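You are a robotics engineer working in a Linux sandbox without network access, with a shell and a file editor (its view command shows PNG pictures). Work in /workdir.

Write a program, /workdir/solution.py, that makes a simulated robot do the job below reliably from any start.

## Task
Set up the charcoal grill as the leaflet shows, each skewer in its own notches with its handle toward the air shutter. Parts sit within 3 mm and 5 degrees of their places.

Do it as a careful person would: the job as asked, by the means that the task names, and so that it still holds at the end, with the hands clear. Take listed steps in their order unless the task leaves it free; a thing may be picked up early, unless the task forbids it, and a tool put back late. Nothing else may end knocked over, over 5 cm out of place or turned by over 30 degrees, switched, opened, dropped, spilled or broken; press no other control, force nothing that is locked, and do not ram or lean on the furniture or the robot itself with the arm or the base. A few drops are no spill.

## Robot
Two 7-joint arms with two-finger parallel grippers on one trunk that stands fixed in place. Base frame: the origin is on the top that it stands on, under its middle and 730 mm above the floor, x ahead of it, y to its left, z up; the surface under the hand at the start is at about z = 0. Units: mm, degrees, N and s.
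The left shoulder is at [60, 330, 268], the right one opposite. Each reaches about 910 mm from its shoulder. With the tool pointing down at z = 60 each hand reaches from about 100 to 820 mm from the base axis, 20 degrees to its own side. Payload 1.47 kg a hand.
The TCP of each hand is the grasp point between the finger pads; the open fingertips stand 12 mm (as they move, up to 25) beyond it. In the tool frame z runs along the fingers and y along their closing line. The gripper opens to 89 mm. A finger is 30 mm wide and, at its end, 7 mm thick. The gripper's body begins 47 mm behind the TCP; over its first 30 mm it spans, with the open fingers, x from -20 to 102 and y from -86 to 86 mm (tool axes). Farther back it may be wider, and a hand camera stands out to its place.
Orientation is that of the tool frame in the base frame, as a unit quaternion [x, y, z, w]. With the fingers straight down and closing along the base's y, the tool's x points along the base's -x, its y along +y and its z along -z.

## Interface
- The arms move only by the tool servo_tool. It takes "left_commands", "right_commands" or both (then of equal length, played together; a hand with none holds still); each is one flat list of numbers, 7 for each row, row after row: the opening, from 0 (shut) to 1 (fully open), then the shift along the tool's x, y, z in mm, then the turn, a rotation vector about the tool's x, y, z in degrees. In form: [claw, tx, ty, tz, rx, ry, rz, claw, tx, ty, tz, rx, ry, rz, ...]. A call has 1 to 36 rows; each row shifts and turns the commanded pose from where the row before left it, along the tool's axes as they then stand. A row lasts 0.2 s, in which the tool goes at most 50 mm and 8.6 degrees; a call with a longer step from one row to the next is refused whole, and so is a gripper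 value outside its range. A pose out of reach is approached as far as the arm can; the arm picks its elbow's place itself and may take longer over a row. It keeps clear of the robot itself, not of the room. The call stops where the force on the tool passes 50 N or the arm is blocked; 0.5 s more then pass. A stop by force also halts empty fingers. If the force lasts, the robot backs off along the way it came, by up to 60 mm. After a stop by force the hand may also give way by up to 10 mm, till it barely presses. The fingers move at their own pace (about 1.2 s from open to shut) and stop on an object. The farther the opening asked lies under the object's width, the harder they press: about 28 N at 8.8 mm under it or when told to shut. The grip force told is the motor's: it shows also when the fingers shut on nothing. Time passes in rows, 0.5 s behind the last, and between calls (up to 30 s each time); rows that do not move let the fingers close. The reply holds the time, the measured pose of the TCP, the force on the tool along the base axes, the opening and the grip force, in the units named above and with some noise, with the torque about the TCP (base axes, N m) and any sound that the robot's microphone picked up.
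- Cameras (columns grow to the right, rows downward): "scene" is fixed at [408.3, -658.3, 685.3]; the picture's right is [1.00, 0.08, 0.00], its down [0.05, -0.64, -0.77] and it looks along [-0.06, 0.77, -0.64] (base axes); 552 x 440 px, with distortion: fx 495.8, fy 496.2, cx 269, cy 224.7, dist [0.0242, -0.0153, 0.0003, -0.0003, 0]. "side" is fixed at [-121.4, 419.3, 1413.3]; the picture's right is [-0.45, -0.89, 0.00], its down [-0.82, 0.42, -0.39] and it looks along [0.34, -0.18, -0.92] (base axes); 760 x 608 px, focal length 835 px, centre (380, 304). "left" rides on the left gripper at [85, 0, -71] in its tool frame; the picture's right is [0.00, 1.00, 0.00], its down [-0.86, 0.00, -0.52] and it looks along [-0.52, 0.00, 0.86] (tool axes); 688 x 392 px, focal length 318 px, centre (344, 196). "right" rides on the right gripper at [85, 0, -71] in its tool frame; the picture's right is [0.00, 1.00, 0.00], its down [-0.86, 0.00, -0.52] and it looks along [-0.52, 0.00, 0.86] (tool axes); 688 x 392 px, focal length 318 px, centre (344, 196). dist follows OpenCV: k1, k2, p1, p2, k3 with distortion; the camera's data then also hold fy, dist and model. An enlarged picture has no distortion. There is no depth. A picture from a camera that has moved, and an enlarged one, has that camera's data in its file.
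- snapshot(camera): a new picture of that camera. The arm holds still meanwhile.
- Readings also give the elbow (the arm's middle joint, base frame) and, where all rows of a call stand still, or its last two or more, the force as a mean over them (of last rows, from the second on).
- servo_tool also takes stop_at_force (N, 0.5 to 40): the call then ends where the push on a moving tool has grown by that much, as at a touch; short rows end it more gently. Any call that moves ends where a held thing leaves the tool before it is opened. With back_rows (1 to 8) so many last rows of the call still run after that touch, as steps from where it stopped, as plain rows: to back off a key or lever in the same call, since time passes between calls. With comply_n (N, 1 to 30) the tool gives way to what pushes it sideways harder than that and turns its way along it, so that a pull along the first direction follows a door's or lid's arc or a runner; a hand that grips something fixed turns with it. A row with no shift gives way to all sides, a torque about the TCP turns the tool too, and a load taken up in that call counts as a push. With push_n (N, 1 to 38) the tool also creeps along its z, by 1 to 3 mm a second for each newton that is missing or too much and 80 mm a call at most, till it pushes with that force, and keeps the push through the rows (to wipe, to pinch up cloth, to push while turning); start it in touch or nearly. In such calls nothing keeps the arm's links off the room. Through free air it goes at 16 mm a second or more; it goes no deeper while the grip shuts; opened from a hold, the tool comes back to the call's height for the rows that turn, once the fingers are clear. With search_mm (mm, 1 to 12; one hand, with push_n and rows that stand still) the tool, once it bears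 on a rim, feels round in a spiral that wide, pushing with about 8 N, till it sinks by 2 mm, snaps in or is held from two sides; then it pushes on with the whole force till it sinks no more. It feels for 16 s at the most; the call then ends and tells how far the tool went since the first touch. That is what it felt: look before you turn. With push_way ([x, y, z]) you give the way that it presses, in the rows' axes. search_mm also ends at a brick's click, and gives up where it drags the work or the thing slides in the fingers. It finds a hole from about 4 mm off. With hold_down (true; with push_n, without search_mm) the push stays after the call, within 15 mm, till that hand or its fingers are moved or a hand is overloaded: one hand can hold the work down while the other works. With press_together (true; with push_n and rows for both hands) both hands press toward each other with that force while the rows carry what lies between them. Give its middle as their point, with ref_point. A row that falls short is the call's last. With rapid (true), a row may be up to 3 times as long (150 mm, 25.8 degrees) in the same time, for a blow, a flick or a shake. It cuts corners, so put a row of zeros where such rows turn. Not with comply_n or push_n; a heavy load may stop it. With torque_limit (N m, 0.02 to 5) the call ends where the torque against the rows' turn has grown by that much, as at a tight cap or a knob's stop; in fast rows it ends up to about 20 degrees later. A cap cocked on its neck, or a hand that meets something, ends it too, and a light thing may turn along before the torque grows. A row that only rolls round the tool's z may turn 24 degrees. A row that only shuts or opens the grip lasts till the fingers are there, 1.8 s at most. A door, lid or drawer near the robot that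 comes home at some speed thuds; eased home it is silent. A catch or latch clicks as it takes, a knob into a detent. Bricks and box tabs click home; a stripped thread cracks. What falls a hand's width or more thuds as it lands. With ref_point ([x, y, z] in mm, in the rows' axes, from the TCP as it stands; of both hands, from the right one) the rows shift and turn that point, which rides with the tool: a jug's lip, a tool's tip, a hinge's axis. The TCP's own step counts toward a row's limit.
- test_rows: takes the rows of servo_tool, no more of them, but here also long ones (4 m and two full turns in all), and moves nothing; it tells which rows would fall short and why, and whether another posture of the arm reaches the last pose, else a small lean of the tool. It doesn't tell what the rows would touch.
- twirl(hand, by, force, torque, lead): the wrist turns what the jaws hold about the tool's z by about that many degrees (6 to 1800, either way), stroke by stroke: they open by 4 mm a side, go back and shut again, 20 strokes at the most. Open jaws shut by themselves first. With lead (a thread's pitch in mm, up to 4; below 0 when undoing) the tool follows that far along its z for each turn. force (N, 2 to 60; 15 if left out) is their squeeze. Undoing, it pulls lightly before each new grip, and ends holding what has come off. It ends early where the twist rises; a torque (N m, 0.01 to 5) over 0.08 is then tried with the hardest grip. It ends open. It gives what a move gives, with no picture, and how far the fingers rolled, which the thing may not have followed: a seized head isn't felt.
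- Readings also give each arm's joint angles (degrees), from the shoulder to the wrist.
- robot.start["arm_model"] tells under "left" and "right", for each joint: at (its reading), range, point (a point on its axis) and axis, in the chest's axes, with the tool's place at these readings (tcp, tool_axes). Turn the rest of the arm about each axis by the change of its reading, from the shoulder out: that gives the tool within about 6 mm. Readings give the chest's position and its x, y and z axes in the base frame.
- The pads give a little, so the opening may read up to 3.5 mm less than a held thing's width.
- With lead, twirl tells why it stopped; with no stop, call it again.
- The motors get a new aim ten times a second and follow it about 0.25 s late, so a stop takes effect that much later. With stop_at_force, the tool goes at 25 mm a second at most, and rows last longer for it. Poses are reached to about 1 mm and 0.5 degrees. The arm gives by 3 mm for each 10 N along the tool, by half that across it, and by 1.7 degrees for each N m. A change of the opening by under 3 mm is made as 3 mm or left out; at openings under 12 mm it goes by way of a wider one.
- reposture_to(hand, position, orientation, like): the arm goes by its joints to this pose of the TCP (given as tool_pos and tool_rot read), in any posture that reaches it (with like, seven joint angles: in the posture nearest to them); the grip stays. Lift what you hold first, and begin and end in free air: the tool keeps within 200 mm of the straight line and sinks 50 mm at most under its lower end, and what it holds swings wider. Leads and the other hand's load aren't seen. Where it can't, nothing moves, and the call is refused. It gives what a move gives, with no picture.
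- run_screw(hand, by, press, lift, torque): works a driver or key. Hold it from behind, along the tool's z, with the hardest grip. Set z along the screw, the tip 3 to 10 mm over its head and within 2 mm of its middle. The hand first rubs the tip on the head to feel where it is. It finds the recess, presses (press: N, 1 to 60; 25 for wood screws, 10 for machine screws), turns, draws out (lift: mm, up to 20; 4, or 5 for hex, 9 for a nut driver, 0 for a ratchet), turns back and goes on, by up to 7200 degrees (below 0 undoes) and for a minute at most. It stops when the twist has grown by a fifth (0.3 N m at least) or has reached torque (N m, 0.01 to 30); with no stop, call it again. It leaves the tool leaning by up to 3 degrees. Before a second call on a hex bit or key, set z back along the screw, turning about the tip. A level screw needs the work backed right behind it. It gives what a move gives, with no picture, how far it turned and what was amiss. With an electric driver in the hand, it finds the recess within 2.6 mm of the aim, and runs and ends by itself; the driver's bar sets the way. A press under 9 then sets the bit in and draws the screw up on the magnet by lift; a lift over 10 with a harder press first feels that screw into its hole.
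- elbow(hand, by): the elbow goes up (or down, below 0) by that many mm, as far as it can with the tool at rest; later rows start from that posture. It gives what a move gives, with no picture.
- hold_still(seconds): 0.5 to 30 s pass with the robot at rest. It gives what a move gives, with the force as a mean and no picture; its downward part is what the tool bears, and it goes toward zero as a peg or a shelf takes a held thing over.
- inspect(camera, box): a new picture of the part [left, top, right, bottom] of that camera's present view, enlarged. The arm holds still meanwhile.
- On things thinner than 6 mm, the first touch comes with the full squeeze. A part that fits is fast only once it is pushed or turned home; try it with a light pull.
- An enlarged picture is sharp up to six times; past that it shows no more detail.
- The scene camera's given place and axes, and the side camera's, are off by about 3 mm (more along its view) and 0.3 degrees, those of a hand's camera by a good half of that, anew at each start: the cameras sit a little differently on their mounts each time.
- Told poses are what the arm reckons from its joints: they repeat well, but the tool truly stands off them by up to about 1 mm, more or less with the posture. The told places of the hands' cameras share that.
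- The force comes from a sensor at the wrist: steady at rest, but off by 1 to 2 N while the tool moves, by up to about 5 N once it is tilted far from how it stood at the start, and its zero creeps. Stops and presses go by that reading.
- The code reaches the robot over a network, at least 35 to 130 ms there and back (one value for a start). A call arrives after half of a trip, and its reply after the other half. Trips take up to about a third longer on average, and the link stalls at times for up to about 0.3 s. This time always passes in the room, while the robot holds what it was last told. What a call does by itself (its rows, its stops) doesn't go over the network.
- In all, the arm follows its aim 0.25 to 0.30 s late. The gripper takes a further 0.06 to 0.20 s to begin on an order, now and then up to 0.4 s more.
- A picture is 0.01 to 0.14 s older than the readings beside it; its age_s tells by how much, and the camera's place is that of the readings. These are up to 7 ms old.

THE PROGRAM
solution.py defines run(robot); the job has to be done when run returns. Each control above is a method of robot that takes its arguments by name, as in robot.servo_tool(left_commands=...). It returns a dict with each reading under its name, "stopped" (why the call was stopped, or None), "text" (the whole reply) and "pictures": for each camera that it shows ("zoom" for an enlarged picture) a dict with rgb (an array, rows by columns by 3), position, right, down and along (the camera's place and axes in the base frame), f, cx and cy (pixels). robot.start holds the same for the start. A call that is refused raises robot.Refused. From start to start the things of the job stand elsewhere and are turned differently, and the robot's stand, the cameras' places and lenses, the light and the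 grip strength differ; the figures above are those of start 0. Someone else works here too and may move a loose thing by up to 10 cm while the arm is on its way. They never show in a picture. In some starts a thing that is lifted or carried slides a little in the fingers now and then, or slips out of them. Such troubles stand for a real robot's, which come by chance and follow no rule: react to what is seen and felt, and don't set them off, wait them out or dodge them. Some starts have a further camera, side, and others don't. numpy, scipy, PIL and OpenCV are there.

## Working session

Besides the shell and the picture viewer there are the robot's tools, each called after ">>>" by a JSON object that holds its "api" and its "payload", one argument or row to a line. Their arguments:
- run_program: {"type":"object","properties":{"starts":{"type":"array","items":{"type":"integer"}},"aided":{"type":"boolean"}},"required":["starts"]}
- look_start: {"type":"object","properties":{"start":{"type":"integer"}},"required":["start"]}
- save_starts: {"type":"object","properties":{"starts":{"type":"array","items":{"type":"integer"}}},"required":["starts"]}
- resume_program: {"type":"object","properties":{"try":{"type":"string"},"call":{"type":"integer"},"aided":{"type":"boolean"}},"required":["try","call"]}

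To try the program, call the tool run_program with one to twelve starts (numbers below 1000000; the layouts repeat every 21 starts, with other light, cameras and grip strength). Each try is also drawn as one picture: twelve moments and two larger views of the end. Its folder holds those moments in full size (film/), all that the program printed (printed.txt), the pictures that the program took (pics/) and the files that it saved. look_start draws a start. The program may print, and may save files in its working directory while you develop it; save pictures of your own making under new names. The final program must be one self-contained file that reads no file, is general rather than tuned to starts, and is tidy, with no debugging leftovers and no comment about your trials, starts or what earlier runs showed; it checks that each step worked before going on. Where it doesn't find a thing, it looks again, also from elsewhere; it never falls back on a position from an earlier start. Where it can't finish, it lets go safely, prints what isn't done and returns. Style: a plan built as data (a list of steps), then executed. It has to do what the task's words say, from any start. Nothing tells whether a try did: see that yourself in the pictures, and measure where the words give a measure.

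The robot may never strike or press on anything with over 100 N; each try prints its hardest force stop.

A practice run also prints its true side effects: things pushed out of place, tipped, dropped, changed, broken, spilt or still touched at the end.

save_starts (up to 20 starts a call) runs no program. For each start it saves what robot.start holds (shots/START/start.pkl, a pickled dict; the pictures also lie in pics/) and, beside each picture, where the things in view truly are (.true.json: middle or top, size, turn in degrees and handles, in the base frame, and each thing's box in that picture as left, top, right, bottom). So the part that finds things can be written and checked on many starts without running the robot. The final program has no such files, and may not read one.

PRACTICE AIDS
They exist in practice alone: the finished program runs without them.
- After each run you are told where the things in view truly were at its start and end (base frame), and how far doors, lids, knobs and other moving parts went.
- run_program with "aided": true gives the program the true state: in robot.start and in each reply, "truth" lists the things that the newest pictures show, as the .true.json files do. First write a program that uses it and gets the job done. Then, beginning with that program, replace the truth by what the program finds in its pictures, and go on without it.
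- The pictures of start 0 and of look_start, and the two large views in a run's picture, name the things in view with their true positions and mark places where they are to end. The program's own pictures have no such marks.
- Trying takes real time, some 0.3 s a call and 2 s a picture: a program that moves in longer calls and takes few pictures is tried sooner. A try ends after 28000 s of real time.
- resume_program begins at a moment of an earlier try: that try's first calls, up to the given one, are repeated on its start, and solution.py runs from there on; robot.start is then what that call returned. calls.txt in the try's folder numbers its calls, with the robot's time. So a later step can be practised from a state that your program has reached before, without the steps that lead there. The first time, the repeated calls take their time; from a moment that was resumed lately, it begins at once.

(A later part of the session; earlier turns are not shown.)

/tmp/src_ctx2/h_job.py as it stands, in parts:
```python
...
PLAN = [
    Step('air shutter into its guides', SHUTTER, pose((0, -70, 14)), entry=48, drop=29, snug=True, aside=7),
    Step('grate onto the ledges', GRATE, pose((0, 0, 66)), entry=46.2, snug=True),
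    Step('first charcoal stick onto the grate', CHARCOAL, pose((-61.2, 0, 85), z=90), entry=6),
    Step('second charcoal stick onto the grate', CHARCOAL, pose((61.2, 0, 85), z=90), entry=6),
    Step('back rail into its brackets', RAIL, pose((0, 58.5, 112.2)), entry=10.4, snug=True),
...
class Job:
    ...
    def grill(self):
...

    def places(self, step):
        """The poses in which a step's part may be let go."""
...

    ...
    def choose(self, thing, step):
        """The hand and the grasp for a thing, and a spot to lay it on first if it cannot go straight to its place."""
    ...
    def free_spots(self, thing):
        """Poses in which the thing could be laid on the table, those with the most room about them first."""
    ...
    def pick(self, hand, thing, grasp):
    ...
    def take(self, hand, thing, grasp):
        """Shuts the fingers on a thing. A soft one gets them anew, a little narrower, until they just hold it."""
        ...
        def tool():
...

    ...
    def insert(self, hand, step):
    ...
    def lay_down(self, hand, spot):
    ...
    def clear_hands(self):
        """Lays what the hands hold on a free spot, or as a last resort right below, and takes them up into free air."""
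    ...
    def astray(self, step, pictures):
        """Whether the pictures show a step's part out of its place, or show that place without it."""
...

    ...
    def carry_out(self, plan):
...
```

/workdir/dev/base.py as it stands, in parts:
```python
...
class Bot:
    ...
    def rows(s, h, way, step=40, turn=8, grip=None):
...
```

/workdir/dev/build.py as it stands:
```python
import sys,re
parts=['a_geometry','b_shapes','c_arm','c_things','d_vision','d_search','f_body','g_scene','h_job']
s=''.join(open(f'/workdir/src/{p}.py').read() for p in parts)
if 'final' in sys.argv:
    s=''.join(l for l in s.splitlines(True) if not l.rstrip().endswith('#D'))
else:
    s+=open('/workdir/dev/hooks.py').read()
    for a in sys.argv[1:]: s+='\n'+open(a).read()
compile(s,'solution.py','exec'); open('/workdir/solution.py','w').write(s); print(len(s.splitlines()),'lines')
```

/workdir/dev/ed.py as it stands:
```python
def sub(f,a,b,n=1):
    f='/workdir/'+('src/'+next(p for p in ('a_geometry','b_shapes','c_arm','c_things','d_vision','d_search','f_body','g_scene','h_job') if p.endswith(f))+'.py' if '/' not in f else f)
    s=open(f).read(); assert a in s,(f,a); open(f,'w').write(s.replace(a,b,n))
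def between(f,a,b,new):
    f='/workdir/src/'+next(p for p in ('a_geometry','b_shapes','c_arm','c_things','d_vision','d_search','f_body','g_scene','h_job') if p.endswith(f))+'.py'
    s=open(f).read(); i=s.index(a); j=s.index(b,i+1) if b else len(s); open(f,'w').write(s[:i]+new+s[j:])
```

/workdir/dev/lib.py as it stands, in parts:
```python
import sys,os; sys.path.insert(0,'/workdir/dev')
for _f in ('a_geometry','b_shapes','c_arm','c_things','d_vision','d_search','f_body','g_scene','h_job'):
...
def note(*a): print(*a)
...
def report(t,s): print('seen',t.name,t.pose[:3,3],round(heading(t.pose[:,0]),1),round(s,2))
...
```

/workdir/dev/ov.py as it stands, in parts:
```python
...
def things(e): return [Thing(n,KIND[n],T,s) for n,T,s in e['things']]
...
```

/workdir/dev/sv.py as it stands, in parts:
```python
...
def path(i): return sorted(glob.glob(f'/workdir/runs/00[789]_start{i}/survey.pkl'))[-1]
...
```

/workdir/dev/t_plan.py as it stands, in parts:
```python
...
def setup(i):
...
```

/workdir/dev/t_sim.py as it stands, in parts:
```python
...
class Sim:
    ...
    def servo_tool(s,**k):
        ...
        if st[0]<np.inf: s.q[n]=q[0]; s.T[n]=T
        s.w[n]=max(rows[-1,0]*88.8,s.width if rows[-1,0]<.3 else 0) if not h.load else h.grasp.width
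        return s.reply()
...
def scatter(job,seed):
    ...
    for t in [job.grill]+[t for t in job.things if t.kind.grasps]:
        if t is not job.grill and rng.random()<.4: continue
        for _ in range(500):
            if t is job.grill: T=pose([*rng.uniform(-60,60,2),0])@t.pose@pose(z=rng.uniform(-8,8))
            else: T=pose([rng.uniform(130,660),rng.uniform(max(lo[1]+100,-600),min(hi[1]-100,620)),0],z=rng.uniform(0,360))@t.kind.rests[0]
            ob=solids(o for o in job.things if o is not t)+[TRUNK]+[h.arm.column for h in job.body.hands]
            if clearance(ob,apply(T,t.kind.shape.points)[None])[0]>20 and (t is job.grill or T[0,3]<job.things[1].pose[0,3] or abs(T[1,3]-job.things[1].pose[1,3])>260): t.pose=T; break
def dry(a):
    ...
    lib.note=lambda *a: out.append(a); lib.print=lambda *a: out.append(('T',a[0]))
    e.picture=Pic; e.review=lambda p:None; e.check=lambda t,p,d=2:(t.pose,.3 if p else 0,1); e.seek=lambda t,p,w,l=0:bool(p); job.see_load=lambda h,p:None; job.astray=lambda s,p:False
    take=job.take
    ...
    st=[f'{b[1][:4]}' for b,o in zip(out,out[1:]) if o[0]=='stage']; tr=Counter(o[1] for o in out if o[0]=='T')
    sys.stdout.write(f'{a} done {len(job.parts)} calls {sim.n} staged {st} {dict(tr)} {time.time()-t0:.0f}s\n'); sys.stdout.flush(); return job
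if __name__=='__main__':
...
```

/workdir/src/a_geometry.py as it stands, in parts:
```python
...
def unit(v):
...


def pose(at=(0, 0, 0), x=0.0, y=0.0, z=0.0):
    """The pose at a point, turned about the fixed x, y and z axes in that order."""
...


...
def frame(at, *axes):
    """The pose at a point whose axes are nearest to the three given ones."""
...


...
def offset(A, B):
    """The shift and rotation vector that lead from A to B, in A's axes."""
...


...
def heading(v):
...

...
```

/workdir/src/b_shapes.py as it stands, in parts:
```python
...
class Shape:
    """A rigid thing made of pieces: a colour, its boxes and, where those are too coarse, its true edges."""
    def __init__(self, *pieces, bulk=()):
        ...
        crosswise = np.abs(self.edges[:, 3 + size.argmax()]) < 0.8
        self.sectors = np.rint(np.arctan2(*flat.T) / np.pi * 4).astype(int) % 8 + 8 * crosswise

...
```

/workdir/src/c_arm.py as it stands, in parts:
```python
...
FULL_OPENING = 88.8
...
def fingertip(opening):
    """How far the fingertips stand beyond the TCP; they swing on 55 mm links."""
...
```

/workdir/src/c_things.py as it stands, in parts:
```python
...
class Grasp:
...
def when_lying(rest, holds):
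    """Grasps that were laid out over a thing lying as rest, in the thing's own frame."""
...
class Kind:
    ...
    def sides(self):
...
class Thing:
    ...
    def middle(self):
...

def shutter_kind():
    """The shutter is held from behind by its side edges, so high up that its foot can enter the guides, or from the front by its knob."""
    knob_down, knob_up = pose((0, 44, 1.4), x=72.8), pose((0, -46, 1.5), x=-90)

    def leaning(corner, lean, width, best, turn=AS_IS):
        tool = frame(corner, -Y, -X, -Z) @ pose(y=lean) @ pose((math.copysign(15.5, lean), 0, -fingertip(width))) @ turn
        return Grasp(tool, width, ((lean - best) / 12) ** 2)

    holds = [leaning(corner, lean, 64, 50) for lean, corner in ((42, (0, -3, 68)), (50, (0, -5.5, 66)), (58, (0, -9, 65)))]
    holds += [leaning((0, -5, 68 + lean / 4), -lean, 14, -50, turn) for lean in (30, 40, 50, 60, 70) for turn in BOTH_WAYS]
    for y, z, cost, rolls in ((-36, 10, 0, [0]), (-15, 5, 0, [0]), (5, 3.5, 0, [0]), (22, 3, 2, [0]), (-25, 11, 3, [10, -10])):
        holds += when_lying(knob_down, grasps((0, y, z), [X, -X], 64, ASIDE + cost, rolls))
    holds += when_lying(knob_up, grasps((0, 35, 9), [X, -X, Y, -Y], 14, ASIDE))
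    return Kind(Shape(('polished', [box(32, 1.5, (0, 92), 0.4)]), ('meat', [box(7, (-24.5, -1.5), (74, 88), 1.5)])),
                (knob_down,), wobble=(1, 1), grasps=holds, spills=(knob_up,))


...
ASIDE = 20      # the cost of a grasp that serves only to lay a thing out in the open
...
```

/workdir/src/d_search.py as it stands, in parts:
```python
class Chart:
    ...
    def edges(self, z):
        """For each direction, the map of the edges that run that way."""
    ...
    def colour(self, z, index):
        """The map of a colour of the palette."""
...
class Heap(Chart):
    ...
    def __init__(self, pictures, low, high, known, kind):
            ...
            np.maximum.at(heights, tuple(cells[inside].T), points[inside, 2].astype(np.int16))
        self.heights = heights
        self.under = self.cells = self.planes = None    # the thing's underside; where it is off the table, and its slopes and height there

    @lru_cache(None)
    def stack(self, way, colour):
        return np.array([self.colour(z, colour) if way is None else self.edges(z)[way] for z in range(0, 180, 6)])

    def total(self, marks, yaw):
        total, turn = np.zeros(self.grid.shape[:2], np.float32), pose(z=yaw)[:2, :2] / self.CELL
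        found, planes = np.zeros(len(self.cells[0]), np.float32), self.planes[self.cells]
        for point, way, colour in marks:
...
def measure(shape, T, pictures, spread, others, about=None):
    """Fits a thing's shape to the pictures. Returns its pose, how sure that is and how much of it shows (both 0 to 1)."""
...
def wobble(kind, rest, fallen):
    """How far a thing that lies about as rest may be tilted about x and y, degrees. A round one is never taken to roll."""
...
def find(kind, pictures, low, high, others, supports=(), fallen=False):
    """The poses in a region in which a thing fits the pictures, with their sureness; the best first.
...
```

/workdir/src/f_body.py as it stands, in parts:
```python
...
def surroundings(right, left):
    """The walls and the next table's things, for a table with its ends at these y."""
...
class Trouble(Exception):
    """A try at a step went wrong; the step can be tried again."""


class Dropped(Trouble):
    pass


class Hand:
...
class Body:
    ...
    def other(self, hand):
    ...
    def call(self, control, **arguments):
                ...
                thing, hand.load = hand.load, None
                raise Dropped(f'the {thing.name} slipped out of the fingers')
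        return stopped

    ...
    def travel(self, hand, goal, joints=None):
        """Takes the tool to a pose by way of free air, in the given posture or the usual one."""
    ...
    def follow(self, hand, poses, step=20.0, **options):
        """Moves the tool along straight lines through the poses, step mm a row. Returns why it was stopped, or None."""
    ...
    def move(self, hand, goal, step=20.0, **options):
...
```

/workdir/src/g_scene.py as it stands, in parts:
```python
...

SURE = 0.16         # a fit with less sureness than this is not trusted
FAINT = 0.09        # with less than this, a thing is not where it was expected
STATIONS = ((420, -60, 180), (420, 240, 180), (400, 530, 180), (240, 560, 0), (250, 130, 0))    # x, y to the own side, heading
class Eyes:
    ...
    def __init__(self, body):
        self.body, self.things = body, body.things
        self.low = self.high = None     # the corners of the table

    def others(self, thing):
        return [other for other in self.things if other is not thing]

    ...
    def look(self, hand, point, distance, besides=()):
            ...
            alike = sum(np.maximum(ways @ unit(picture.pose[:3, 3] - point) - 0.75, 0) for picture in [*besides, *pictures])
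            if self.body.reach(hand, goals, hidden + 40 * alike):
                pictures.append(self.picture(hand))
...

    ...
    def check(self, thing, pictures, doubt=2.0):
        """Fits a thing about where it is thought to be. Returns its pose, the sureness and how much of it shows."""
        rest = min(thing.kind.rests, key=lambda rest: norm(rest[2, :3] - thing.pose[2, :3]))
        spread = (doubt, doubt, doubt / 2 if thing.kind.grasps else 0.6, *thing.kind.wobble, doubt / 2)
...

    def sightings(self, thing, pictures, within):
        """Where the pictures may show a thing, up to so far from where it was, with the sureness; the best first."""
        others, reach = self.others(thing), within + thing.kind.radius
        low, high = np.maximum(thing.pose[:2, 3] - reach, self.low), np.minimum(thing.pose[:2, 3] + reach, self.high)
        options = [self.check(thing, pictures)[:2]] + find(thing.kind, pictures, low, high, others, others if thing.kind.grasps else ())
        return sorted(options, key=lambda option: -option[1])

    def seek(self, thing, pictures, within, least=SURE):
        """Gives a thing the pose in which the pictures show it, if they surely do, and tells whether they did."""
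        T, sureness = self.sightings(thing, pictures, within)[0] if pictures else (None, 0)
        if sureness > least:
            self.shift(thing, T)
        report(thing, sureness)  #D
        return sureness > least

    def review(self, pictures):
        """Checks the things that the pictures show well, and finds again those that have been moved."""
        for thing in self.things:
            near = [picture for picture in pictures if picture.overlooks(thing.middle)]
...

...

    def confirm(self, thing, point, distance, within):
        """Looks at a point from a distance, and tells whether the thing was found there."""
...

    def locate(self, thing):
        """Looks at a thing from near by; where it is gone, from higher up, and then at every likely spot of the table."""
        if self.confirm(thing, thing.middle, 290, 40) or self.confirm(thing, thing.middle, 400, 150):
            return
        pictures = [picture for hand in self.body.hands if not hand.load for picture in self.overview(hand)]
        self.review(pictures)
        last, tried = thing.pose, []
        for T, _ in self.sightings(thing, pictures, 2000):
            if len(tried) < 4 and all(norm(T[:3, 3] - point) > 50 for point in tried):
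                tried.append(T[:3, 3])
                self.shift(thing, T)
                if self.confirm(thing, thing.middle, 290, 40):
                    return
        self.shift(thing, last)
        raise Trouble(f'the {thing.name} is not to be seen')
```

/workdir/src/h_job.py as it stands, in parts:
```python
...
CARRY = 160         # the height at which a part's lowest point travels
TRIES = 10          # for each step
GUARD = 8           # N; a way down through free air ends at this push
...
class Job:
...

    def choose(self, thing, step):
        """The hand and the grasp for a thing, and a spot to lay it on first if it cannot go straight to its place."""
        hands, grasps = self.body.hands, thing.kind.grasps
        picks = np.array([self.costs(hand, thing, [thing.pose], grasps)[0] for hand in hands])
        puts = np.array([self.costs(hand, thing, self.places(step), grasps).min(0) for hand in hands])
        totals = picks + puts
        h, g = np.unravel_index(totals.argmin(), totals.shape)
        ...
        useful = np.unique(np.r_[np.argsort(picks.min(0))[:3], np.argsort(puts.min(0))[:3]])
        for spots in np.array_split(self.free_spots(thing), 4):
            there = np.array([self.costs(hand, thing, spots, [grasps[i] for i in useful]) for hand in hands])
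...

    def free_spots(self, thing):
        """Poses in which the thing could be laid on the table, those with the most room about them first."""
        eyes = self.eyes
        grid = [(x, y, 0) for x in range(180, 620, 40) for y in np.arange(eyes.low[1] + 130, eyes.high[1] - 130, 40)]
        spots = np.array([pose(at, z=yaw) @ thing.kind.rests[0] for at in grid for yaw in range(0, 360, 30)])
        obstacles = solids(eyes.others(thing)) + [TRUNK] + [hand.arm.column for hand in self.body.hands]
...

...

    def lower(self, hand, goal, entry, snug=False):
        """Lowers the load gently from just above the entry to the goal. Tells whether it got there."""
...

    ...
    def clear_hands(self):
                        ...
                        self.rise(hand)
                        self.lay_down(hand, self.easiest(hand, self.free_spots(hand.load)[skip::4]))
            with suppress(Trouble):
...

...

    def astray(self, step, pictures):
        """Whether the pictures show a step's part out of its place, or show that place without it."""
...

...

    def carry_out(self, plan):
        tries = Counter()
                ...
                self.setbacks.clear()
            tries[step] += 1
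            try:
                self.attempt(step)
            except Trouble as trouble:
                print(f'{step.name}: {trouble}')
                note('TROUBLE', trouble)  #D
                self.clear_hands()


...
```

```bash
cd /workdir; cat > /tmp/e4.py <<'E'
import sys; sys.path.insert(0,'/workdir/dev')
from ed import *
sub('search',"""    @lru_cache(None)
    def stack(self, way, colour):
        return np.array([self.colour(z, colour) if way is None else self.edges(z)[way] for z in range(0, 180, 6)])
""",'''    def stack(self, way, colour):
        """The maps of a colour, or of the edges that run one way, at all heights."""
        if (way, colour) not in self.stacks:
            self.stacks[way, colour] = np.array([self.colour(z, colour) if way is None else self.edges(z)[way] for z in range(0, 180, 6)])
        return self.stacks[way, colour]
''')
sub('search',"        self.heights = heights\n","        self.heights, self.stacks = heights, {}\n")
sub('shapes',"% 8 + 8 * crosswise","% 8 + 8 * crosswise + 16 * self.colours")
# ---- scene
sub('scene',"SURE = 0.16 ","SURE = 0.14 ")
sub('scene',"FAINT = 0.09 ","FAINT = 0.07 ")
sub('scene',"""        self.low = self.high = None     # the corners of the table
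""","""        self.low = self.high = None     # the corners of the table
        self.random = np.random.default_rng(0)
""")
sub('scene',"hidden + 40 * alike)","hidden + 40 * alike + self.random.uniform(0, 1.5, len(goals)))")
between('scene',"        rest = min(thing.kind.rests","    def sightings",'''        kind = thing.kind
        rest = min(kind.rests + kind.spills, key=lambda rest: norm(rest[2, :3] - thing.pose[2, :3]))
        spread = (doubt, doubt, doubt / 2 if kind.grasps else 0.6, *wobble(kind, rest, thing.fallen and len(pictures) > 1), doubt / 2)
        return measure(kind.shape, thing.pose, pictures, spread, self.others(thing), thing.pose @ inv(rest) @ pose(rest[2, 3] * Z))

''')
between('scene',"    def sightings","    def review",'''    def sightings(self, thing, pictures, within):
        """Where the pictures may show a thing, up to so far from where it was, with the sureness; the best first."""
        others, reach = self.others(thing), within + thing.kind.radius
        low, high = np.maximum(thing.middle[:2] - reach, self.low), np.minimum(thing.middle[:2] + reach, self.high)
        options = [self.check(thing, pictures)[:2]]
        if (high - low > 20).all():
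            options += find(thing.kind, pictures, low, high, others, others if thing.kind.grasps else (), thing.fallen)
        return sorted(options, key=lambda option: -option[1])

    def seek(self, thing, pictures, within, least=SURE):
        """Where the pictures show a thing best, and how surely. If that is sure enough, the thing is given this pose."""
        T, sureness = self.sightings(thing, pictures, within)[0] if pictures else (thing.pose, 0)
        if sureness > least:
            self.shift(thing, T)
        report(replace(thing, pose=T), sureness)  #D
        return T, sureness

''')
between('scene',"    def confirm(self",None,'''    def locate(self, thing):
        """Looks at a thing from near by; where it is gone, from higher up, and then at every likely spot of the table."""
        last, glimpses = thing.pose, []

        def shows(distance, within):
            pictures = self.look(self.nearest_hand(thing.middle), thing.middle, distance)
            T, sureness = self.seek(thing, pictures, within)
            glimpses.extend([(sureness, T)] * (distance < 300))
            if sureness > SURE:
                self.review(pictures)
            return sureness > SURE

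        if shows(290, 40):
            return
        thing.fallen = bool(thing.kind.grasps)
        if shows(400, 150) and shows(290, 20):
            return
        pictures = [picture for hand in self.body.hands if not hand.load for picture in self.overview(hand)]
        self.review(pictures)
        tried = []
        for T, _ in self.sightings(thing, pictures, 2000):
            if len(tried) < 4 and all(norm(T[:3, 3] - point) > 50 for point in tried):
                tried.append(T[:3, 3])
                self.shift(thing, T)
                if shows(290, 40):
                    return
        sureness, T = max(glimpses, key=lambda glimpse: glimpse[0])
        self.shift(thing, T if sureness > 1.3 * FAINT else last)
        if sureness <= 1.3 * FAINT:
            raise Lost(f'the {thing.name} is not to be seen')
''')
# ---- body
sub('body','''    """A try at a step went wrong; the step can be tried again."""


class Dropped(Trouble):
    pass
''','''    """A try at a step went wrong; the step can be tried again."""
    tries = 1       # how many tries it uses up


class Lost(Trouble):
    tries = 4
''')
sub('body',"""                raise Dropped(f'the""","""                thing.pose, thing.fallen = pose(thing.middle * [1, 1, 0]) @ thing.kind.rests[0], True
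                raise Trouble(f'the""")
# ---- job
sub('job',"TRIES = 10 ","TRIES = 12 ")
sub('job',"""        hands, grasps = self.body.hands, thing.kind.grasps
        picks = np.array([self.costs(hand, thing, [thing.pose], grasps)[0] for hand in hands])
        puts = np.array([self.costs(hand, thing, self.places(step), grasps).min(0) for hand in hands])
""","""        hands = self.body.hands
        grasps = [grasp for grasp in thing.kind.grasps if (thing.pose @ grasp.tool)[2, 2] < -0.3]
        if not grasps:
            raise Trouble(f'the {thing.name} lies on a side that gives no hold')
        picks = np.array([self.costs(hand, thing, [thing.pose], grasps)[0] for hand in hands])
        puts = np.array([self.costs(hand, thing, self.places(step), grasps).min(0) for hand in hands])
        puts[:, [bool(grasp.successors) for grasp in grasps]] = 0
""")
sub('job',"np.array_split(self.free_spots(thing), 4)","np.array_split(self.free_spots(thing, grasps[picks.min(0).argmin()]), 4)")
sub('job','''    def free_spots(self, thing):
        """Poses in which the thing could be laid on the table, those with the most room about them first."""
        eyes = self.eyes
''','''    def free_spots(self, thing, grasp):
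        """Poses in which the thing could be laid on the table by a grasp, those with the most room about them first."""
        eyes, side = self.eyes, min(thing.kind.sides, key=lambda side: (side @ grasp.tool)[2, 2])
''')
sub('job',"pose(at, z=yaw) @ thing.kind.rests[0] for","pose(at, z=yaw) @ side for")
sub('job',"self.free_spots(hand.load)[skip::4]","self.free_spots(hand.load, hand.grasp)[skip::4]")
sub('job',"    def lower(self, hand",'''    def hand_over(self, giver, step):
        """Passes the load to the other hand, in the air before the trunk. Returns that hand."""
        body, thing, taker, grasps = self.body, giver.load, self.body.other(giver), giver.grasp.successors
        spots = [pose((x, y, 280), x=-45, z=yaw + 90 * (1 - taker.side)) for x in (320, 400) for y in (-70, 0, 70) for yaw in (-25, 0, 25)]
        costs = self.costs(giver, thing, spots, [giver.grasp]) + self.costs(taker, thing, spots, grasps)
        costs += np.minimum(self.costs(taker, thing, self.places(step), grasps).min(0), ASIDE)
        s, g = np.unravel_index(costs.argmin(), costs.shape)
        note('meeting', spots[s][:3, 3], heading(spots[s][:, 0]), g, costs.min())  #D
        body.travel(giver, spots[s] @ inv(giver.grip))
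        body.travel(taker, thing.pose @ grasps[g].tool @ pose(-85 * Z))
        try:
            body.set_fingers(taker, grasps[g].opening + 8)
            for back in (40, 0):
                T, sureness, _ = measure(thing.kind.shape, thing.pose, [self.eyes.picture(taker)], (3, 2, 1.5, 1, 2, 1), (), thing.pose)
                note('to take', offset(thing.pose, T), sureness)  #D
                if sureness < FAINT:
                    raise Trouble(f'the {thing.name} has slid in the fingers')
                body.move(taker, T @ grasps[g].tool @ pose(-back * Z), 4, stop_at_force=5)
            self.take(taker, thing, grasps[g])
        finally:
            leaver = giver if taker.load else taker
            leaver.load = None
            body.set_fingers(leaver, 45)
            body.follow(leaver, [leaver.tool @ pose(-90 * Z)], 10)
            body.set_fingers(leaver, FULL_OPENING)
        return taker

    def lower(self, hand''')
between('job',"    def astray(self","    def carry_out",'''    def astray(self, step, pictures, missed):
        """Whether the pictures surely show a step's part out of its place; with missed, also if they show the place without it."""
        thing = self.parts[step]
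        T, sureness, share = measure(thing.kind.shape, thing.pose, pictures, (2, 2, 2, 1, 1, 1), self.eyes.others(thing))
        if sureness < FAINT and share > 0.4:
            loose = replace(thing, fallen=True)
            T, sureness = self.eyes.sightings(loose, pictures, 60)[0]
        error = offset(thing.pose, T)
        note('PLACED' if step is list(self.parts)[-1] else '  still', step.name, error, sureness, share)  #D
        displaced = norm(error[:3]) > (4.5 if step.snug else 2.4) or norm(error[3:]) > 4
        return displaced and sureness > SURE or missed and share > 0.4 and (displaced or sureness < FAINT / 2)

    def verify(self, step, fresh):
        """Looks at the part of a step, and again if in doubt; out of its place, it counts as not done. Returns the pictures."""
        eyes, thing, pictures = self.eyes, self.parts[step], []
        for distance in (280, 230):
            pictures += eyes.look(eyes.nearest_hand(thing.middle), thing.middle, distance, besides=pictures)
            T, sureness, _ = eyes.check(self.grill, pictures)
            if sureness > 1.3 * FAINT:
                eyes.shift(self.grill, T)
            else:
                eyes.locate(self.grill)
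                pictures = eyes.look(eyes.nearest_hand(thing.middle), thing.middle, distance)
            if not self.astray(step, pictures, fresh):
                return pictures
        print(f'{step.name}: the {thing.name} is not in its place')
        del self.parts[step]
        thing.seated, thing.fallen = False, True
        return pictures

    def attempt(self, step):
        """One try at a step: its part is put in its place, or else laid out so that the next try can do that."""
        loose = [thing for thing in self.things if thing.kind is step.kind and not thing.seated]
        thing = min(loose, key=lambda thing: norm(thing.middle - self.grill.middle))
        self.eyes.locate(thing)
        hand, grasp, spot = self.choose(thing, step)
        try:
            self.pick(hand, thing, grasp)
            if spot is not None:
                return self.lay_down(hand, spot)
            self.insert(self.hand_over(hand, step) if grasp.successors else hand, step)
        except Trouble:
            self.setbacks.update([hand, grasp])
            thing.fallen = True
            raise
        pictures = self.verify(step, fresh=True)
        for earlier in [earlier for earlier in self.parts if earlier is not step and self.astray(earlier, pictures, False)]:
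            self.verify(earlier, fresh=False)

''')
sub('job',"""            tries[step] += 1
            try:
                self.attempt(step)
            except Trouble as trouble:
""","""            try:
                self.attempt(step)
                tries[step] += 1
            except Trouble as trouble:
                tries[step] += trouble.tries
""")
sub('scene',"        return [other for other in self.things if other is not thing]","        return [other for other in self.things if other.pose is not thing.pose]")
sub('dev/t_sim.py',"e.seek=lambda t,p,w,l=0:bool(p);","e.seek=lambda t,p,w,l=0:(t.pose,.3*bool(p));")
sub('dev/t_sim.py',"job.astray=lambda s,p:False","job.astray=lambda s,p,m:False; lib.measure=lambda s,T,*a:(T,.3,1)")
sub('dev/t_sim.py',"@t.kind.rests[0]\n","@t.kind.sides[-1 if seed>=100 else 0]\n")
sub('dev/t_sim.py',"if t is not job.grill and rng.random()<.4: continue","if t is not job.grill and rng.random()<.4 and not (seed>=100 and t.kind.spills): continue")
sub('dev/t_sim.py',"if t is job.grill: T=","if t is job.grill and seed>=100: break\n            if t is job.grill: T=")
E
python3 /tmp/e4.py; (dev/py dev/t_sim.py $(for i in 0 1 2 3 4 5 6 7 8 9 10; do echo $i:$((100+i)); done) > /tmp/f1.txt 2>&1 &  dev/py dev/t_sim.py $(for i in 11 12 13 14 15 16 17 18 19 20; do echo $i:$((100+i)); done) > /tmp/f2.txt 2>&1; wait); cut -c1-420 /tmp/f1.txt /tmp/f2.txt
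```

```text
0:100 done 0 calls 36 staged [] {'air shutter into its guides: there is no way to bring the air shutter to its place': 12} 35s
1:101 done 9 calls 417 staged ['air ', 'pepp'] {'pepper skewer into the middle notches: the left arm has no free way': 2} 25s
2:102 done 0 calls 248 staged ['air '] {'air shutter into its guides: the left arm has no free way': 11} 46s
3:103 done 0 calls 405 staged [] {'air shutter into its guides: the left arm has no free way': 12} 52s
4:104 done 9 calls 349 staged ['meat'] {} 16s
5:105 done 0 calls 249 staged ['air '] {'air shutter into its guides: the left arm has no free way': 11} 47s
6:106 done 0 calls 235 staged ['air '] {'air shutter into its guides: the left arm has no free way': 11} 46s
7:107 done 0 calls 246 staged [] {'air shutter into its guides: the left arm has no free way': 12} 54s
8:108 done 9 calls 363 staged [] {} 19s
9:109 done 2 calls 120 staged [] {'air shutter into its guides: the left arm has no free way': 1, 'first charcoal stick onto the grate: no hand can get at the charcoal stick or at its place': 12} 15s
10:110 done 0 calls 30 staged [] {'air shutter into its guides: no hand can get at the air shutter or at its place': 12} 4s
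11:111 done 9 calls 341 staged [] {} 18s
12:112 done 0 calls 37 staged [] {'air shutter into its guides: there is no way to bring the air shutter to its place': 12} 35s
13:113 done 0 calls 52 staged [] {'air shutter into its guides: the left arm has no free way': 12} 40s
14:114 done 0 calls 433 staged [] {'air shutter into its guides: the left arm has no free way': 12} 52s
15:115 done 9 calls 352 staged ['meat'] {} 18s
16:116 done 0 calls 30 staged [] {'air shutter into its guides: there is no way to bring the air shutter to its place': 12} 27s
17:117 done 0 calls 240 staged [] {'air shutter into its guides: the left arm has no free way': 12} 50s
18:118 done 0 calls 39 staged [] {'air shutter into its guides: there is no way to bring the air shutter to its place': 12} 29s
19:119 done 9 calls 332 staged [] {} 16s
20:120 done 9 calls 342 staged [] {} 17s
```

```bash
cd /workdir; cat > /tmp/t5.py <<'E'
import sys; sys.path.insert(0,'/workdir/dev')
from t_plan import *
for i in range(21):
    job=setup(i); th=job.things[-1]; step=PLAN[0]; g=th.kind.grasps[:13]
    c=np.array([job.costs(h,th,job.places(step),g)[0] for h in job.body.hands]); G=job.grill.pose; L=inv(G)@job.things[1].pose
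    print(i,G[:2,3].round(),round(heading(-G[:,1])),'leaf',L[:2,3].round(),'behind',c[:,:3].min(1).round(),'L',np.minimum(c[0,3::2],c[0,4::2]).round(),'R',np.minimum(c[1,3::2],c[1,4::2]).round())
E
dev/py /tmp/t5.py
```

```text
0 [282. 135.] 173 leaf [-327.  207.] behind [2. 0.] L [inf inf inf inf  3.] R [inf inf inf inf inf]
1 [328. 239.] 173 leaf [-270.  150.] behind [inf  0.] L [inf inf inf inf inf] R [inf inf inf inf inf]
2 [253. 238.] -167 leaf [-220.  328.] behind [2. 0.] L [inf inf inf inf inf] R [inf inf inf inf inf]
3 [295. 243.] 176 leaf [-158.  231.] behind [inf  0.] L [inf inf inf inf inf] R [inf inf inf inf inf]
4 [299. 267.] 109 leaf [-272. -212.] behind [1. 1.] L [2. 1. 0. 1. 2.] R [inf inf inf inf inf]
5 [300. 256.] 179 leaf [-263.  223.] behind [inf  0.] L [inf inf inf inf inf] R [inf inf inf inf inf]
6 [261. 248.] 178 leaf [-296.  255.] behind [inf  0.] L [inf inf inf inf inf] R [inf inf inf inf inf]
7 [248. 191.] 171 leaf [-329.  157.] behind [inf  0.] L [inf inf inf inf inf] R [inf inf inf inf inf]
8 [272. 190.] -179 leaf [-195.  269.] behind [2. 0.] L [inf inf inf inf inf] R [inf inf inf inf inf]
9 [281. 184.] -91 leaf [203. 125.] behind [1. 2.] L [1. 0. 0. 0. 1.] R [2. 1. 1. 2. 3.]
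10 [255. 240.] 163 leaf [-380.  148.] behind [inf  0.] L [inf inf inf inf inf] R [inf inf inf inf inf]
11 [272. 236.] 2 leaf [ 247. -250.] behind [inf  1.] L [1. 0. 0. 0. 1.] R [inf inf inf inf inf]
12 [253. 183.] 88 leaf [-267. -109.] behind [1. 2.] L [2. 1. 0. 1. 2.] R [inf inf inf inf inf]
13 [267. 246.] -174 leaf [-209.  293.] behind [inf  0.] L [inf inf inf inf inf] R [inf inf inf inf inf]
14 [278. 257.] -180 leaf [-252.  252.] behind [inf  0.] L [inf inf inf inf inf] R [inf inf inf inf inf]
15 [325. 187.] 83 leaf [-178. -228.] behind [0. 2.] L [2. 1. 0. 1. 2.] R [inf inf inf inf inf]
16 [ 295. -177.] 175 leaf [-285.  220.] behind [0. 1.] L [inf inf inf inf inf] R [inf inf inf  2.  2.]
17 [251. 143.] -167 leaf [-246.  327.] behind [1. 0.] L [ 2.  1. inf inf inf] R [inf inf inf inf inf]
18 [257. 173.] 88 leaf [-265. -296.] behind [1. 2.] L [2. 1. 0. 1. 2.] R [inf inf inf inf inf]
19 [331. 203.] -95 leaf [178. 222.] behind [ 1. inf] L [1. 0. 0. 0. 2.] R [2. 1. 1. 2. 3.]
20 [336. 152.] -1 leaf [ 313. -156.] behind [2. 1.] L [1. 0. 0. 0. 1.] R [ 3. inf inf inf inf]
```

```bash
cd /workdir; cat > /tmp/e5.py <<'E'
import sys; sys.path.insert(0,'/workdir/dev')
from ed import *
between('things',"def shutter_kind","    return Kind(Shape(('polished'",'''def shutter_kind():
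    """The shutter is held by its side edges: best from behind and so high up that its foot can enter the guides.

    One that lies on its back is taken by its knob and passed to the other hand."""
    knob_down, knob_up = pose((0, 44, 1.4), x=72.8), pose((0, -46, 1.5), x=-90)
    behind = tuple(Grasp(frame(corner, -Y, -X, -Z) @ pose(y=lean) @ pose((15.5, 0, -fingertip(64))), 64, ((lean - 50) / 12) ** 2)
                   for lean, corner in ((42, (0, -3, 68)), (50, (0, -5.5, 66)), (58, (0, -9, 65))))
    holds = [*behind, *when_lying(knob_up, grasps((0, 35, 12), [X, -X], 14, tilts=(0,), successors=behind)),
             *when_lying(knob_up, grasps((0, 35, 10), [X, -X, Y, -Y], 14, ASIDE))]
    for y, z, cost, rolls in ((-36, 10, 0, [0]), (-15, 5, 0, [0]), (5, 3.5, 0, [0]), (22, 3, 2, [0]), (-25, 11, 3, [10, -10])):
        holds += when_lying(knob_down, grasps((0, y, z), [X, -X], 64, ASIDE + cost, rolls))
''')
between('job',"        spots = [pose((x, y, 280)","        note('meeting'","""        mine, theirs = giver.grasp.tool[:3], grasps[0].tool[:3]
        across, up = unit(mine[:, 2] - theirs[:, 2]) * taker.side, unit(-mine[:, 2] - theirs[:, 2])
        between = inv(frame((mine[:, 3] + theirs[:, 3]) / 2, np.cross(across, up), across, up))
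        spots = [pose((x, y, 300), x=roll, z=yaw) @ between for x in (320, 420) for y in (-60, 0, 60) for roll in (-20, 0, 20) for yaw in (-25, 0, 25)]
        costs = self.costs(giver, thing, spots, [giver.grasp]) + self.costs(taker, thing, spots, grasps)
        costs += np.minimum(self.costs(taker, thing, self.places(step), grasps).min(0), ASIDE)
        s, g = np.unravel_index(costs.argmin(), costs.shape)
""")
sub('job',"""        puts[:, [bool(grasp.successors) for grasp in grasps]] = 0
""","")
sub('job',"""        puts = np.array([self.costs(hand, thing, self.places(step), grasps).min(0) for hand in hands])
""","""        puts = np.array([self.put_costs(hand, thing, step, grasps) for hand in hands])
""")
sub('job',"    def choose(self",'''    def put_costs(self, hand, thing, step, grasps):
        """How awkward it is to bring a thing to its place once the hand holds it by each of the grasps."""
        costs = self.costs(hand, thing, self.places(step), grasps).min(0)
        for i, grasp in enumerate(grasps):
            if grasp.successors:
                costs[i] = min(self.put_costs(self.body.other(hand), thing, step, grasp.successors).min(), ASIDE / 2)
        return costs

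    def choose(self''')
sub('job',"np.minimum(self.costs(taker, thing, self.places(step), grasps).min(0), ASIDE)","np.minimum(self.put_costs(taker, thing, step, grasps), ASIDE)")
sub('job',"body.set_fingers(leaver, 45)","body.set_fingers(leaver, min(leaver.opening + 20, FULL_OPENING))")
sub('dev/t_sim.py',"    st=[f","    ms=[(o[1].round().tolist(),round(o[2]),round(o[4],1)) for o in out if o[0]=='meeting']\n    st=[f")
sub('dev/t_sim.py',"{dict(tr)} ","{dict(tr)} {[m[2] for m in ms]} ")
sub('dev/t_sim.py',"s.width if rows[-1,0]<.3 else 0","s.width if rows[-1,0]<.26 else 0")
E
python3 /tmp/e5.py; (dev/py dev/t_sim.py $(for i in 0 1 2 3 4 5 6 7 8 9 10; do echo $i:$((100+i)); done) > /tmp/f1.txt 2>&1 &  dev/py dev/t_sim.py $(for i in 11 12 13 14 15 16 17 18 19 20; do echo $i:$((100+i)); done) > /tmp/f2.txt 2>&1; wait); cut -c1-420 /tmp/f1.txt /tmp/f2.txt | sed 's/np.float64//g'
```

```text
0:100 done 9 calls 343 staged [] {} [(2.5), (0.4), (0.4)] 17s
1:101 done 9 calls 417 staged ['pepp'] {'pepper skewer into the middle notches: the left arm has no free way': 2} [(1.3), (0.4), (0.4)] 22s
2:102 done 9 calls 390 staged ['chic'] {} [(2.6), (0.4), (0.5)] 19s
3:103 done 9 calls 392 staged ['notc'] {} [(1.3), (0.4), (0.4)] 19s
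4:104 done 9 calls 394 staged ['air ', 'meat'] {} [(1.9), (0.4), (0.4)] 20s
5:105 done 9 calls 446 staged ['air ', 'notc'] {} [(1.4), (0.7), (0.4)] 22s
6:106 done 9 calls 342 staged [] {} [(1.3), (0.4), (2.0)] 16s
7:107 done 9 calls 388 staged ['air '] {} [(1.4), (0.4), (0.4)] 19s
8:108 done 9 calls 364 staged [] {} [(1.2), (0.4), (0.4)] 17s
9:109 done 2 calls 122 staged [] {'first charcoal stick onto the grate: no hand can get at the charcoal stick or at its place': 12} [(2.9)] 9s
10:110 done 9 calls 349 staged [] {'first charcoal stick onto the grate: the right arm has no free way': 1} [(1.3), (0.4), (0.7)] 18s
11:111 done 9 calls 365 staged [] {} [(2.0), (1.2), (0.4)] 17s
12:112 done 9 calls 344 staged ['air '] {} [(1.9), (0.4), (0.4)] 18s
13:113 done 9 calls 354 staged [] {} [(1.3), (0.4), (0.5)] 17s
14:114 done 9 calls 359 staged [] {} [(1.3), (0.8), (0.6)] 15s
15:115 done 9 calls 377 staged ['meat'] {} [(2.9), (0.4), (0.4)] 20s
16:116 done 9 calls 380 staged ['air ', 'chic', 'pepp', 'meat'] {} [(1.2), (0.4), (0.4)] 21s
17:117 done 4 calls 179 staged [] {'back rail into its brackets: no hand can get at the notched rail or at its place': 12} [(1.3)] 21s
18:118 done 9 calls 385 staged ['air '] {} [(1.9), (0.4), (0.4)] 19s
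19:119 done 9 calls 342 staged [] {} [(1.6), (0.4), (0.4)] 16s
20:120 done 9 calls 351 staged [] {} [(2.8), (0.4), (0.4)] 18s
```

```bash
cd /workdir; grep -n "" runs/030_start11/calls.txt | sed -n 80,88p; cat > /tmp/tl.py <<'E'
def go(job,hand):
    hand.load=None; t=job.things[-1]; t.fallen=True; t.pose=pose((503,153,0))@t.kind.rests[0]
    job.body.walls=surroundings(job.eyes.low[1]-10,job.eyes.high[1]+10); job.eyes.high[0]=705
    job.clear_hands(); job.carry_out(PLAN[:1])
E
sed -i 's/b.walls=E.get(.walls.,b.walls)/b.walls=surroundings(job.eyes.low[1]-10,job.eyes.high[1]+10)/' dev/res.py; python3 dev/res.py 030_start11 83 /tmp/tl.py
```

```text
80:80 162.2 s reposture_to
81:81 164.1 s reposture_to
82:82 165.1 s hold_still
83:83 166.2 s hold_still
84:84 167.4 s servo_tool
85:85 169.2 s servo_tool
86:86 171.0 s servo_tool
87:87 173.0 s reposture_to
88:88 174.2 s hold_still
1810 lines
call 78
```

>>> {"api": "resume_program", "payload": {
  "try": "030_start11",
  "call": 83
}}

```text
start 11: the program ran to its end; ended at 492 s after 184 calls; force stops 0; side effects: none; picture: runs/031_start11/film.png
truly, at the start (base frame, mm): clay table grill middle [276.0, 236.0, 62.0], turned 92.0 degrees; iron fire grate middle [121.0, 567.0, 16.0], turned 102.0 degrees; air shutter middle [518.0, 135.0, 4.0], turned 132.0 degrees; notched rail middle [456.0, 472.0, 12.0], turned 87.0 degrees; charcoal stick middle [484.0, -155.0, 13.0], turned -100.0 degrees; notched rail middle [251.0, 569.0, 12.0], turned 83.0 degrees; charcoal stick middle [405.0, -109.0, 13.0], turned 71.0 degrees; chicken skewer middle [262.0, -53.0, 21.0], turned -89.0 degrees; pepper skewer middle [226.0, -187.0, 13.0], turned 90.0 degrees; meatball skewer middle [260.0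, 14.0, 21.0], turned -89.0 degrees; shutter stand middle [445.0, 15.0, 20.0], turned -90.0 degrees; skewer plate middle [276.0, -53.0, 5.0], turned -89.0 degrees; leaflet middle [609.0, 502.0, 133.0], turned -84.0 degrees; rail holder middle [375.0, 550.0, 9.0], turned -90.0 degrees
truly, at the end (base frame, mm): clay table grill middle [276.0, 236.0, 62.0], turned 92.0 degrees; iron fire grate middle [121.0, 567.0, 16.0], turned 102.0 degrees; air shutter middle [354.0, 239.0, 60.0], turned 92.0 degrees; notched rail middle [456.0, 472.0, 12.0], turned 87.0 degrees; charcoal stick middle [484.0, -155.0, 13.0], turned -100.0 degrees; notched rail middle [251.0, 569.0, 12.0], turned 83.0 degrees; charcoal stick middle [405.0, -109.0, 13.0], turned 71.0 degrees; chicken skewer middle [262.0, -53.0, 21.0], turned -89.0 degrees; pepper skewer middle [226.0, -187.0, 13.0], turned 90.0 degrees; meatball skewer middle [260.0, 14.0, 21.0], turned -89.0 degrees; shutter stand middle [440.0, 12.0, 20.0], turned -87.0 degrees; skewer plate middle [276.0, -53.0, 5.0], turned -89.0 degrees; rail holder middle [375.0, 550.0, 9.0], turned -90.0 degrees; leaflet middle [609.0, 502.0, 133.0], turned -84.0 degrees
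air shutter into its guides: the air shutter is not in its place
```

```bash
cd /workdir; cut -c1-190 runs/031_start11/log.txt; dev/py dev/ov.py 031_start11 $(grep -E "to take" runs/031_start11/log.txt | head -2 | sed 's/^\[\([0-9]*\).*/\1/') $(grep -E "PLACED" runs/031_start11/log.txt | head -2| sed 's/^\[\([0-9]*\).*/\1/'); cp v/a.png v/a1.png
```

```text
[89 179s] seen air shutter [488.2 124.4   1.7] -165.2 up [-0.01 -1.    0.  ] 0.28
[89 179s] choose air shutter left 1 0 cost 4.2 pick [3.3 3.3] put [ 0.8 10. ]
[92 187s] from above [-0.46 -0.07  0.34 -0.11  0.05 -0.17]
[96 195s] before grasp [ 0.05 -0.05 -0.14  0.07  0.04 -0.15] 0.34
[101 201s] at grasp [-0.53 -0.86  0.06  0.08 -0.   -0.01]
[104 205s] squeeze [21.2, 20.7] 14.0
[107 208s] in hand [-0.54  0.45  0.34] 0.4 0.41 [ 0.  -0.3 -0.8]
[108 211s] meeting [314.84 -11.07 211.85] 155.0 0 2.0
[118 227s] to take [-0.26  1.   -0.17 -0.1   0.12  0.11] 0.22
[121 231s] to take [ 0.05  1.65 -0.09 -1.36  0.04  0.03] 0.22
[125 239s] squeeze [20.5, 20.6] 64.0
[134 254s] in hand [-2.71 -1.48  6.32] 0.16 0.19 [-0.6 -0.2 -1.3]
[134 254s] grill [-0.5   1.36 -0.12  0.02 -0.   -0.02] 0.23
[137 260s] in hand [-2.71 -1.47  6.32] 0.2 0.23 [-0.7 -0.1 -1.2]
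[137 260s] grill [-0.1  -0.14 -0.17  0.04 -0.    0.04] 0.28
[138 262s] entry [-0.04  0.16  0.24 -0.02 -0.12 -0.07] [-0.6 -0.2 -1.2] [ 0.02 -0.03  0.01]
[139 263s] lowered [ 0.26  0.26 20.44 -0.02 -0.07  0.03] [-0.5 -0.1  0.5] [-0.06 -0.04  0.  ]
[140 265s] lowered [ 0.26  0.26 20.34 -0.02 -0.07  0.03] [-0.6 -0.1  0.7] [-0.05 -0.07  0.01]
[141 273s] STOPPED servo_tool stopped in row 3 (right hand): it sank and bears again, or is held from two sides; the commanded pose is now the measured one
[141 273s] felt [ 4.5  -5.48 -7.63 -0.04 -1.25  0.19] [ 1.   0.2 -0.3] [-0.02 -0.06  0.07]
[158 304s] PLACED air shutter into its guides [ 2.16 -6.31  2.16 83.48 -0.15  0.01] 0.24 1.0
[166 322s] PLACED air shutter into its guides [ 1.95 -6.23  2.25 83.82 -0.19  0.14] 0.24 1.0
[172 337s] seen air shutter [348.3 241.   16.6] 92.1 up [0.   0.99 0.12] 0.24
[172 337s] choose air shutter left 0 0 cost inf pick [ 0.4 10. ] put [inf 0.8]
[172 337s] stage left 1 [558.   166.11   1.4 ] 1.64
[176 345s] from above [-0.31 -0.25  0.38  0.08 -0.02 -0.  ]
[180 353s] before grasp [ 0.12 -0.42  0.23 -0.05 -0.01  0.01] 0.27
[182 357s] at grasp [-0.14  0.09  0.88 -0.05 -0.02  0.02]
[185 360s] squeeze [20.9, 20.6] 64.0
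[188 364s] in hand [ 0.38  0.52 -0.14] 0.34 0.35 [-0.4 -0.3 -0.9]
[195 381s] laid [ 0.61  0.89 -0.01  0.02 -0.29 -0.08]
[204 395s] seen air shutter [558.1 166.    1.3] 29.8 up [-0.    0.95  0.31] 0.44
[204 395s] choose air shutter right 0 0 cost 1.2 pick [0.  0.1] put [inf 0.8]
[217 419s] from above [ 0.5   0.42 -0.23  0.43  0.05  0.06]
[221 427s] before grasp [-0.01  0.23 -0.21  0.13 -0.03  0.15] 0.22
[226 434s] at grasp [ 0.33  0.76 -0.67 -0.31 -0.07  0.17]
[229 438s] squeeze [20.3, 19.9] 64.0
[232 441s] in hand [-0.1  -0.31  0.06] 0.11 0.11 [ 0.   0.1 -1.9]
[237 449s] in hand [-0.22 -0.44  0.11] 0.16 0.2 [-0.5  0.2 -1.5]
[237 449s] grill [-0.49  1.32 -0.14  0.03 -0.    0.04] 0.27
[240 455s] in hand [-0.17 -0.41  0.01] 0.16 0.19 [-0.4  0.2 -1.4]
[240 455s] grill [-0.12 -0.19 -0.29  0.08  0.   -0.04] 0.3
[245 460s] entry [-0.54 -0.2  -0.93 -0.19  0.07 -0.08] [-0.3  0.  -1.5] [-0.02 -0.05 -0.01]
[246 464s] lowered [-0.07 -0.52 -1.12  0.16 -0.31  0.56] [-0.4  0.1 -1.5] [-0.04 -0.02 -0.03]
[262 492s] PLACED air shutter into its guides [-0.15 -0.41  0.05  0.9  -0.12 -0.06] 0.18 1.0
[262 492s] cpu 24.57
```

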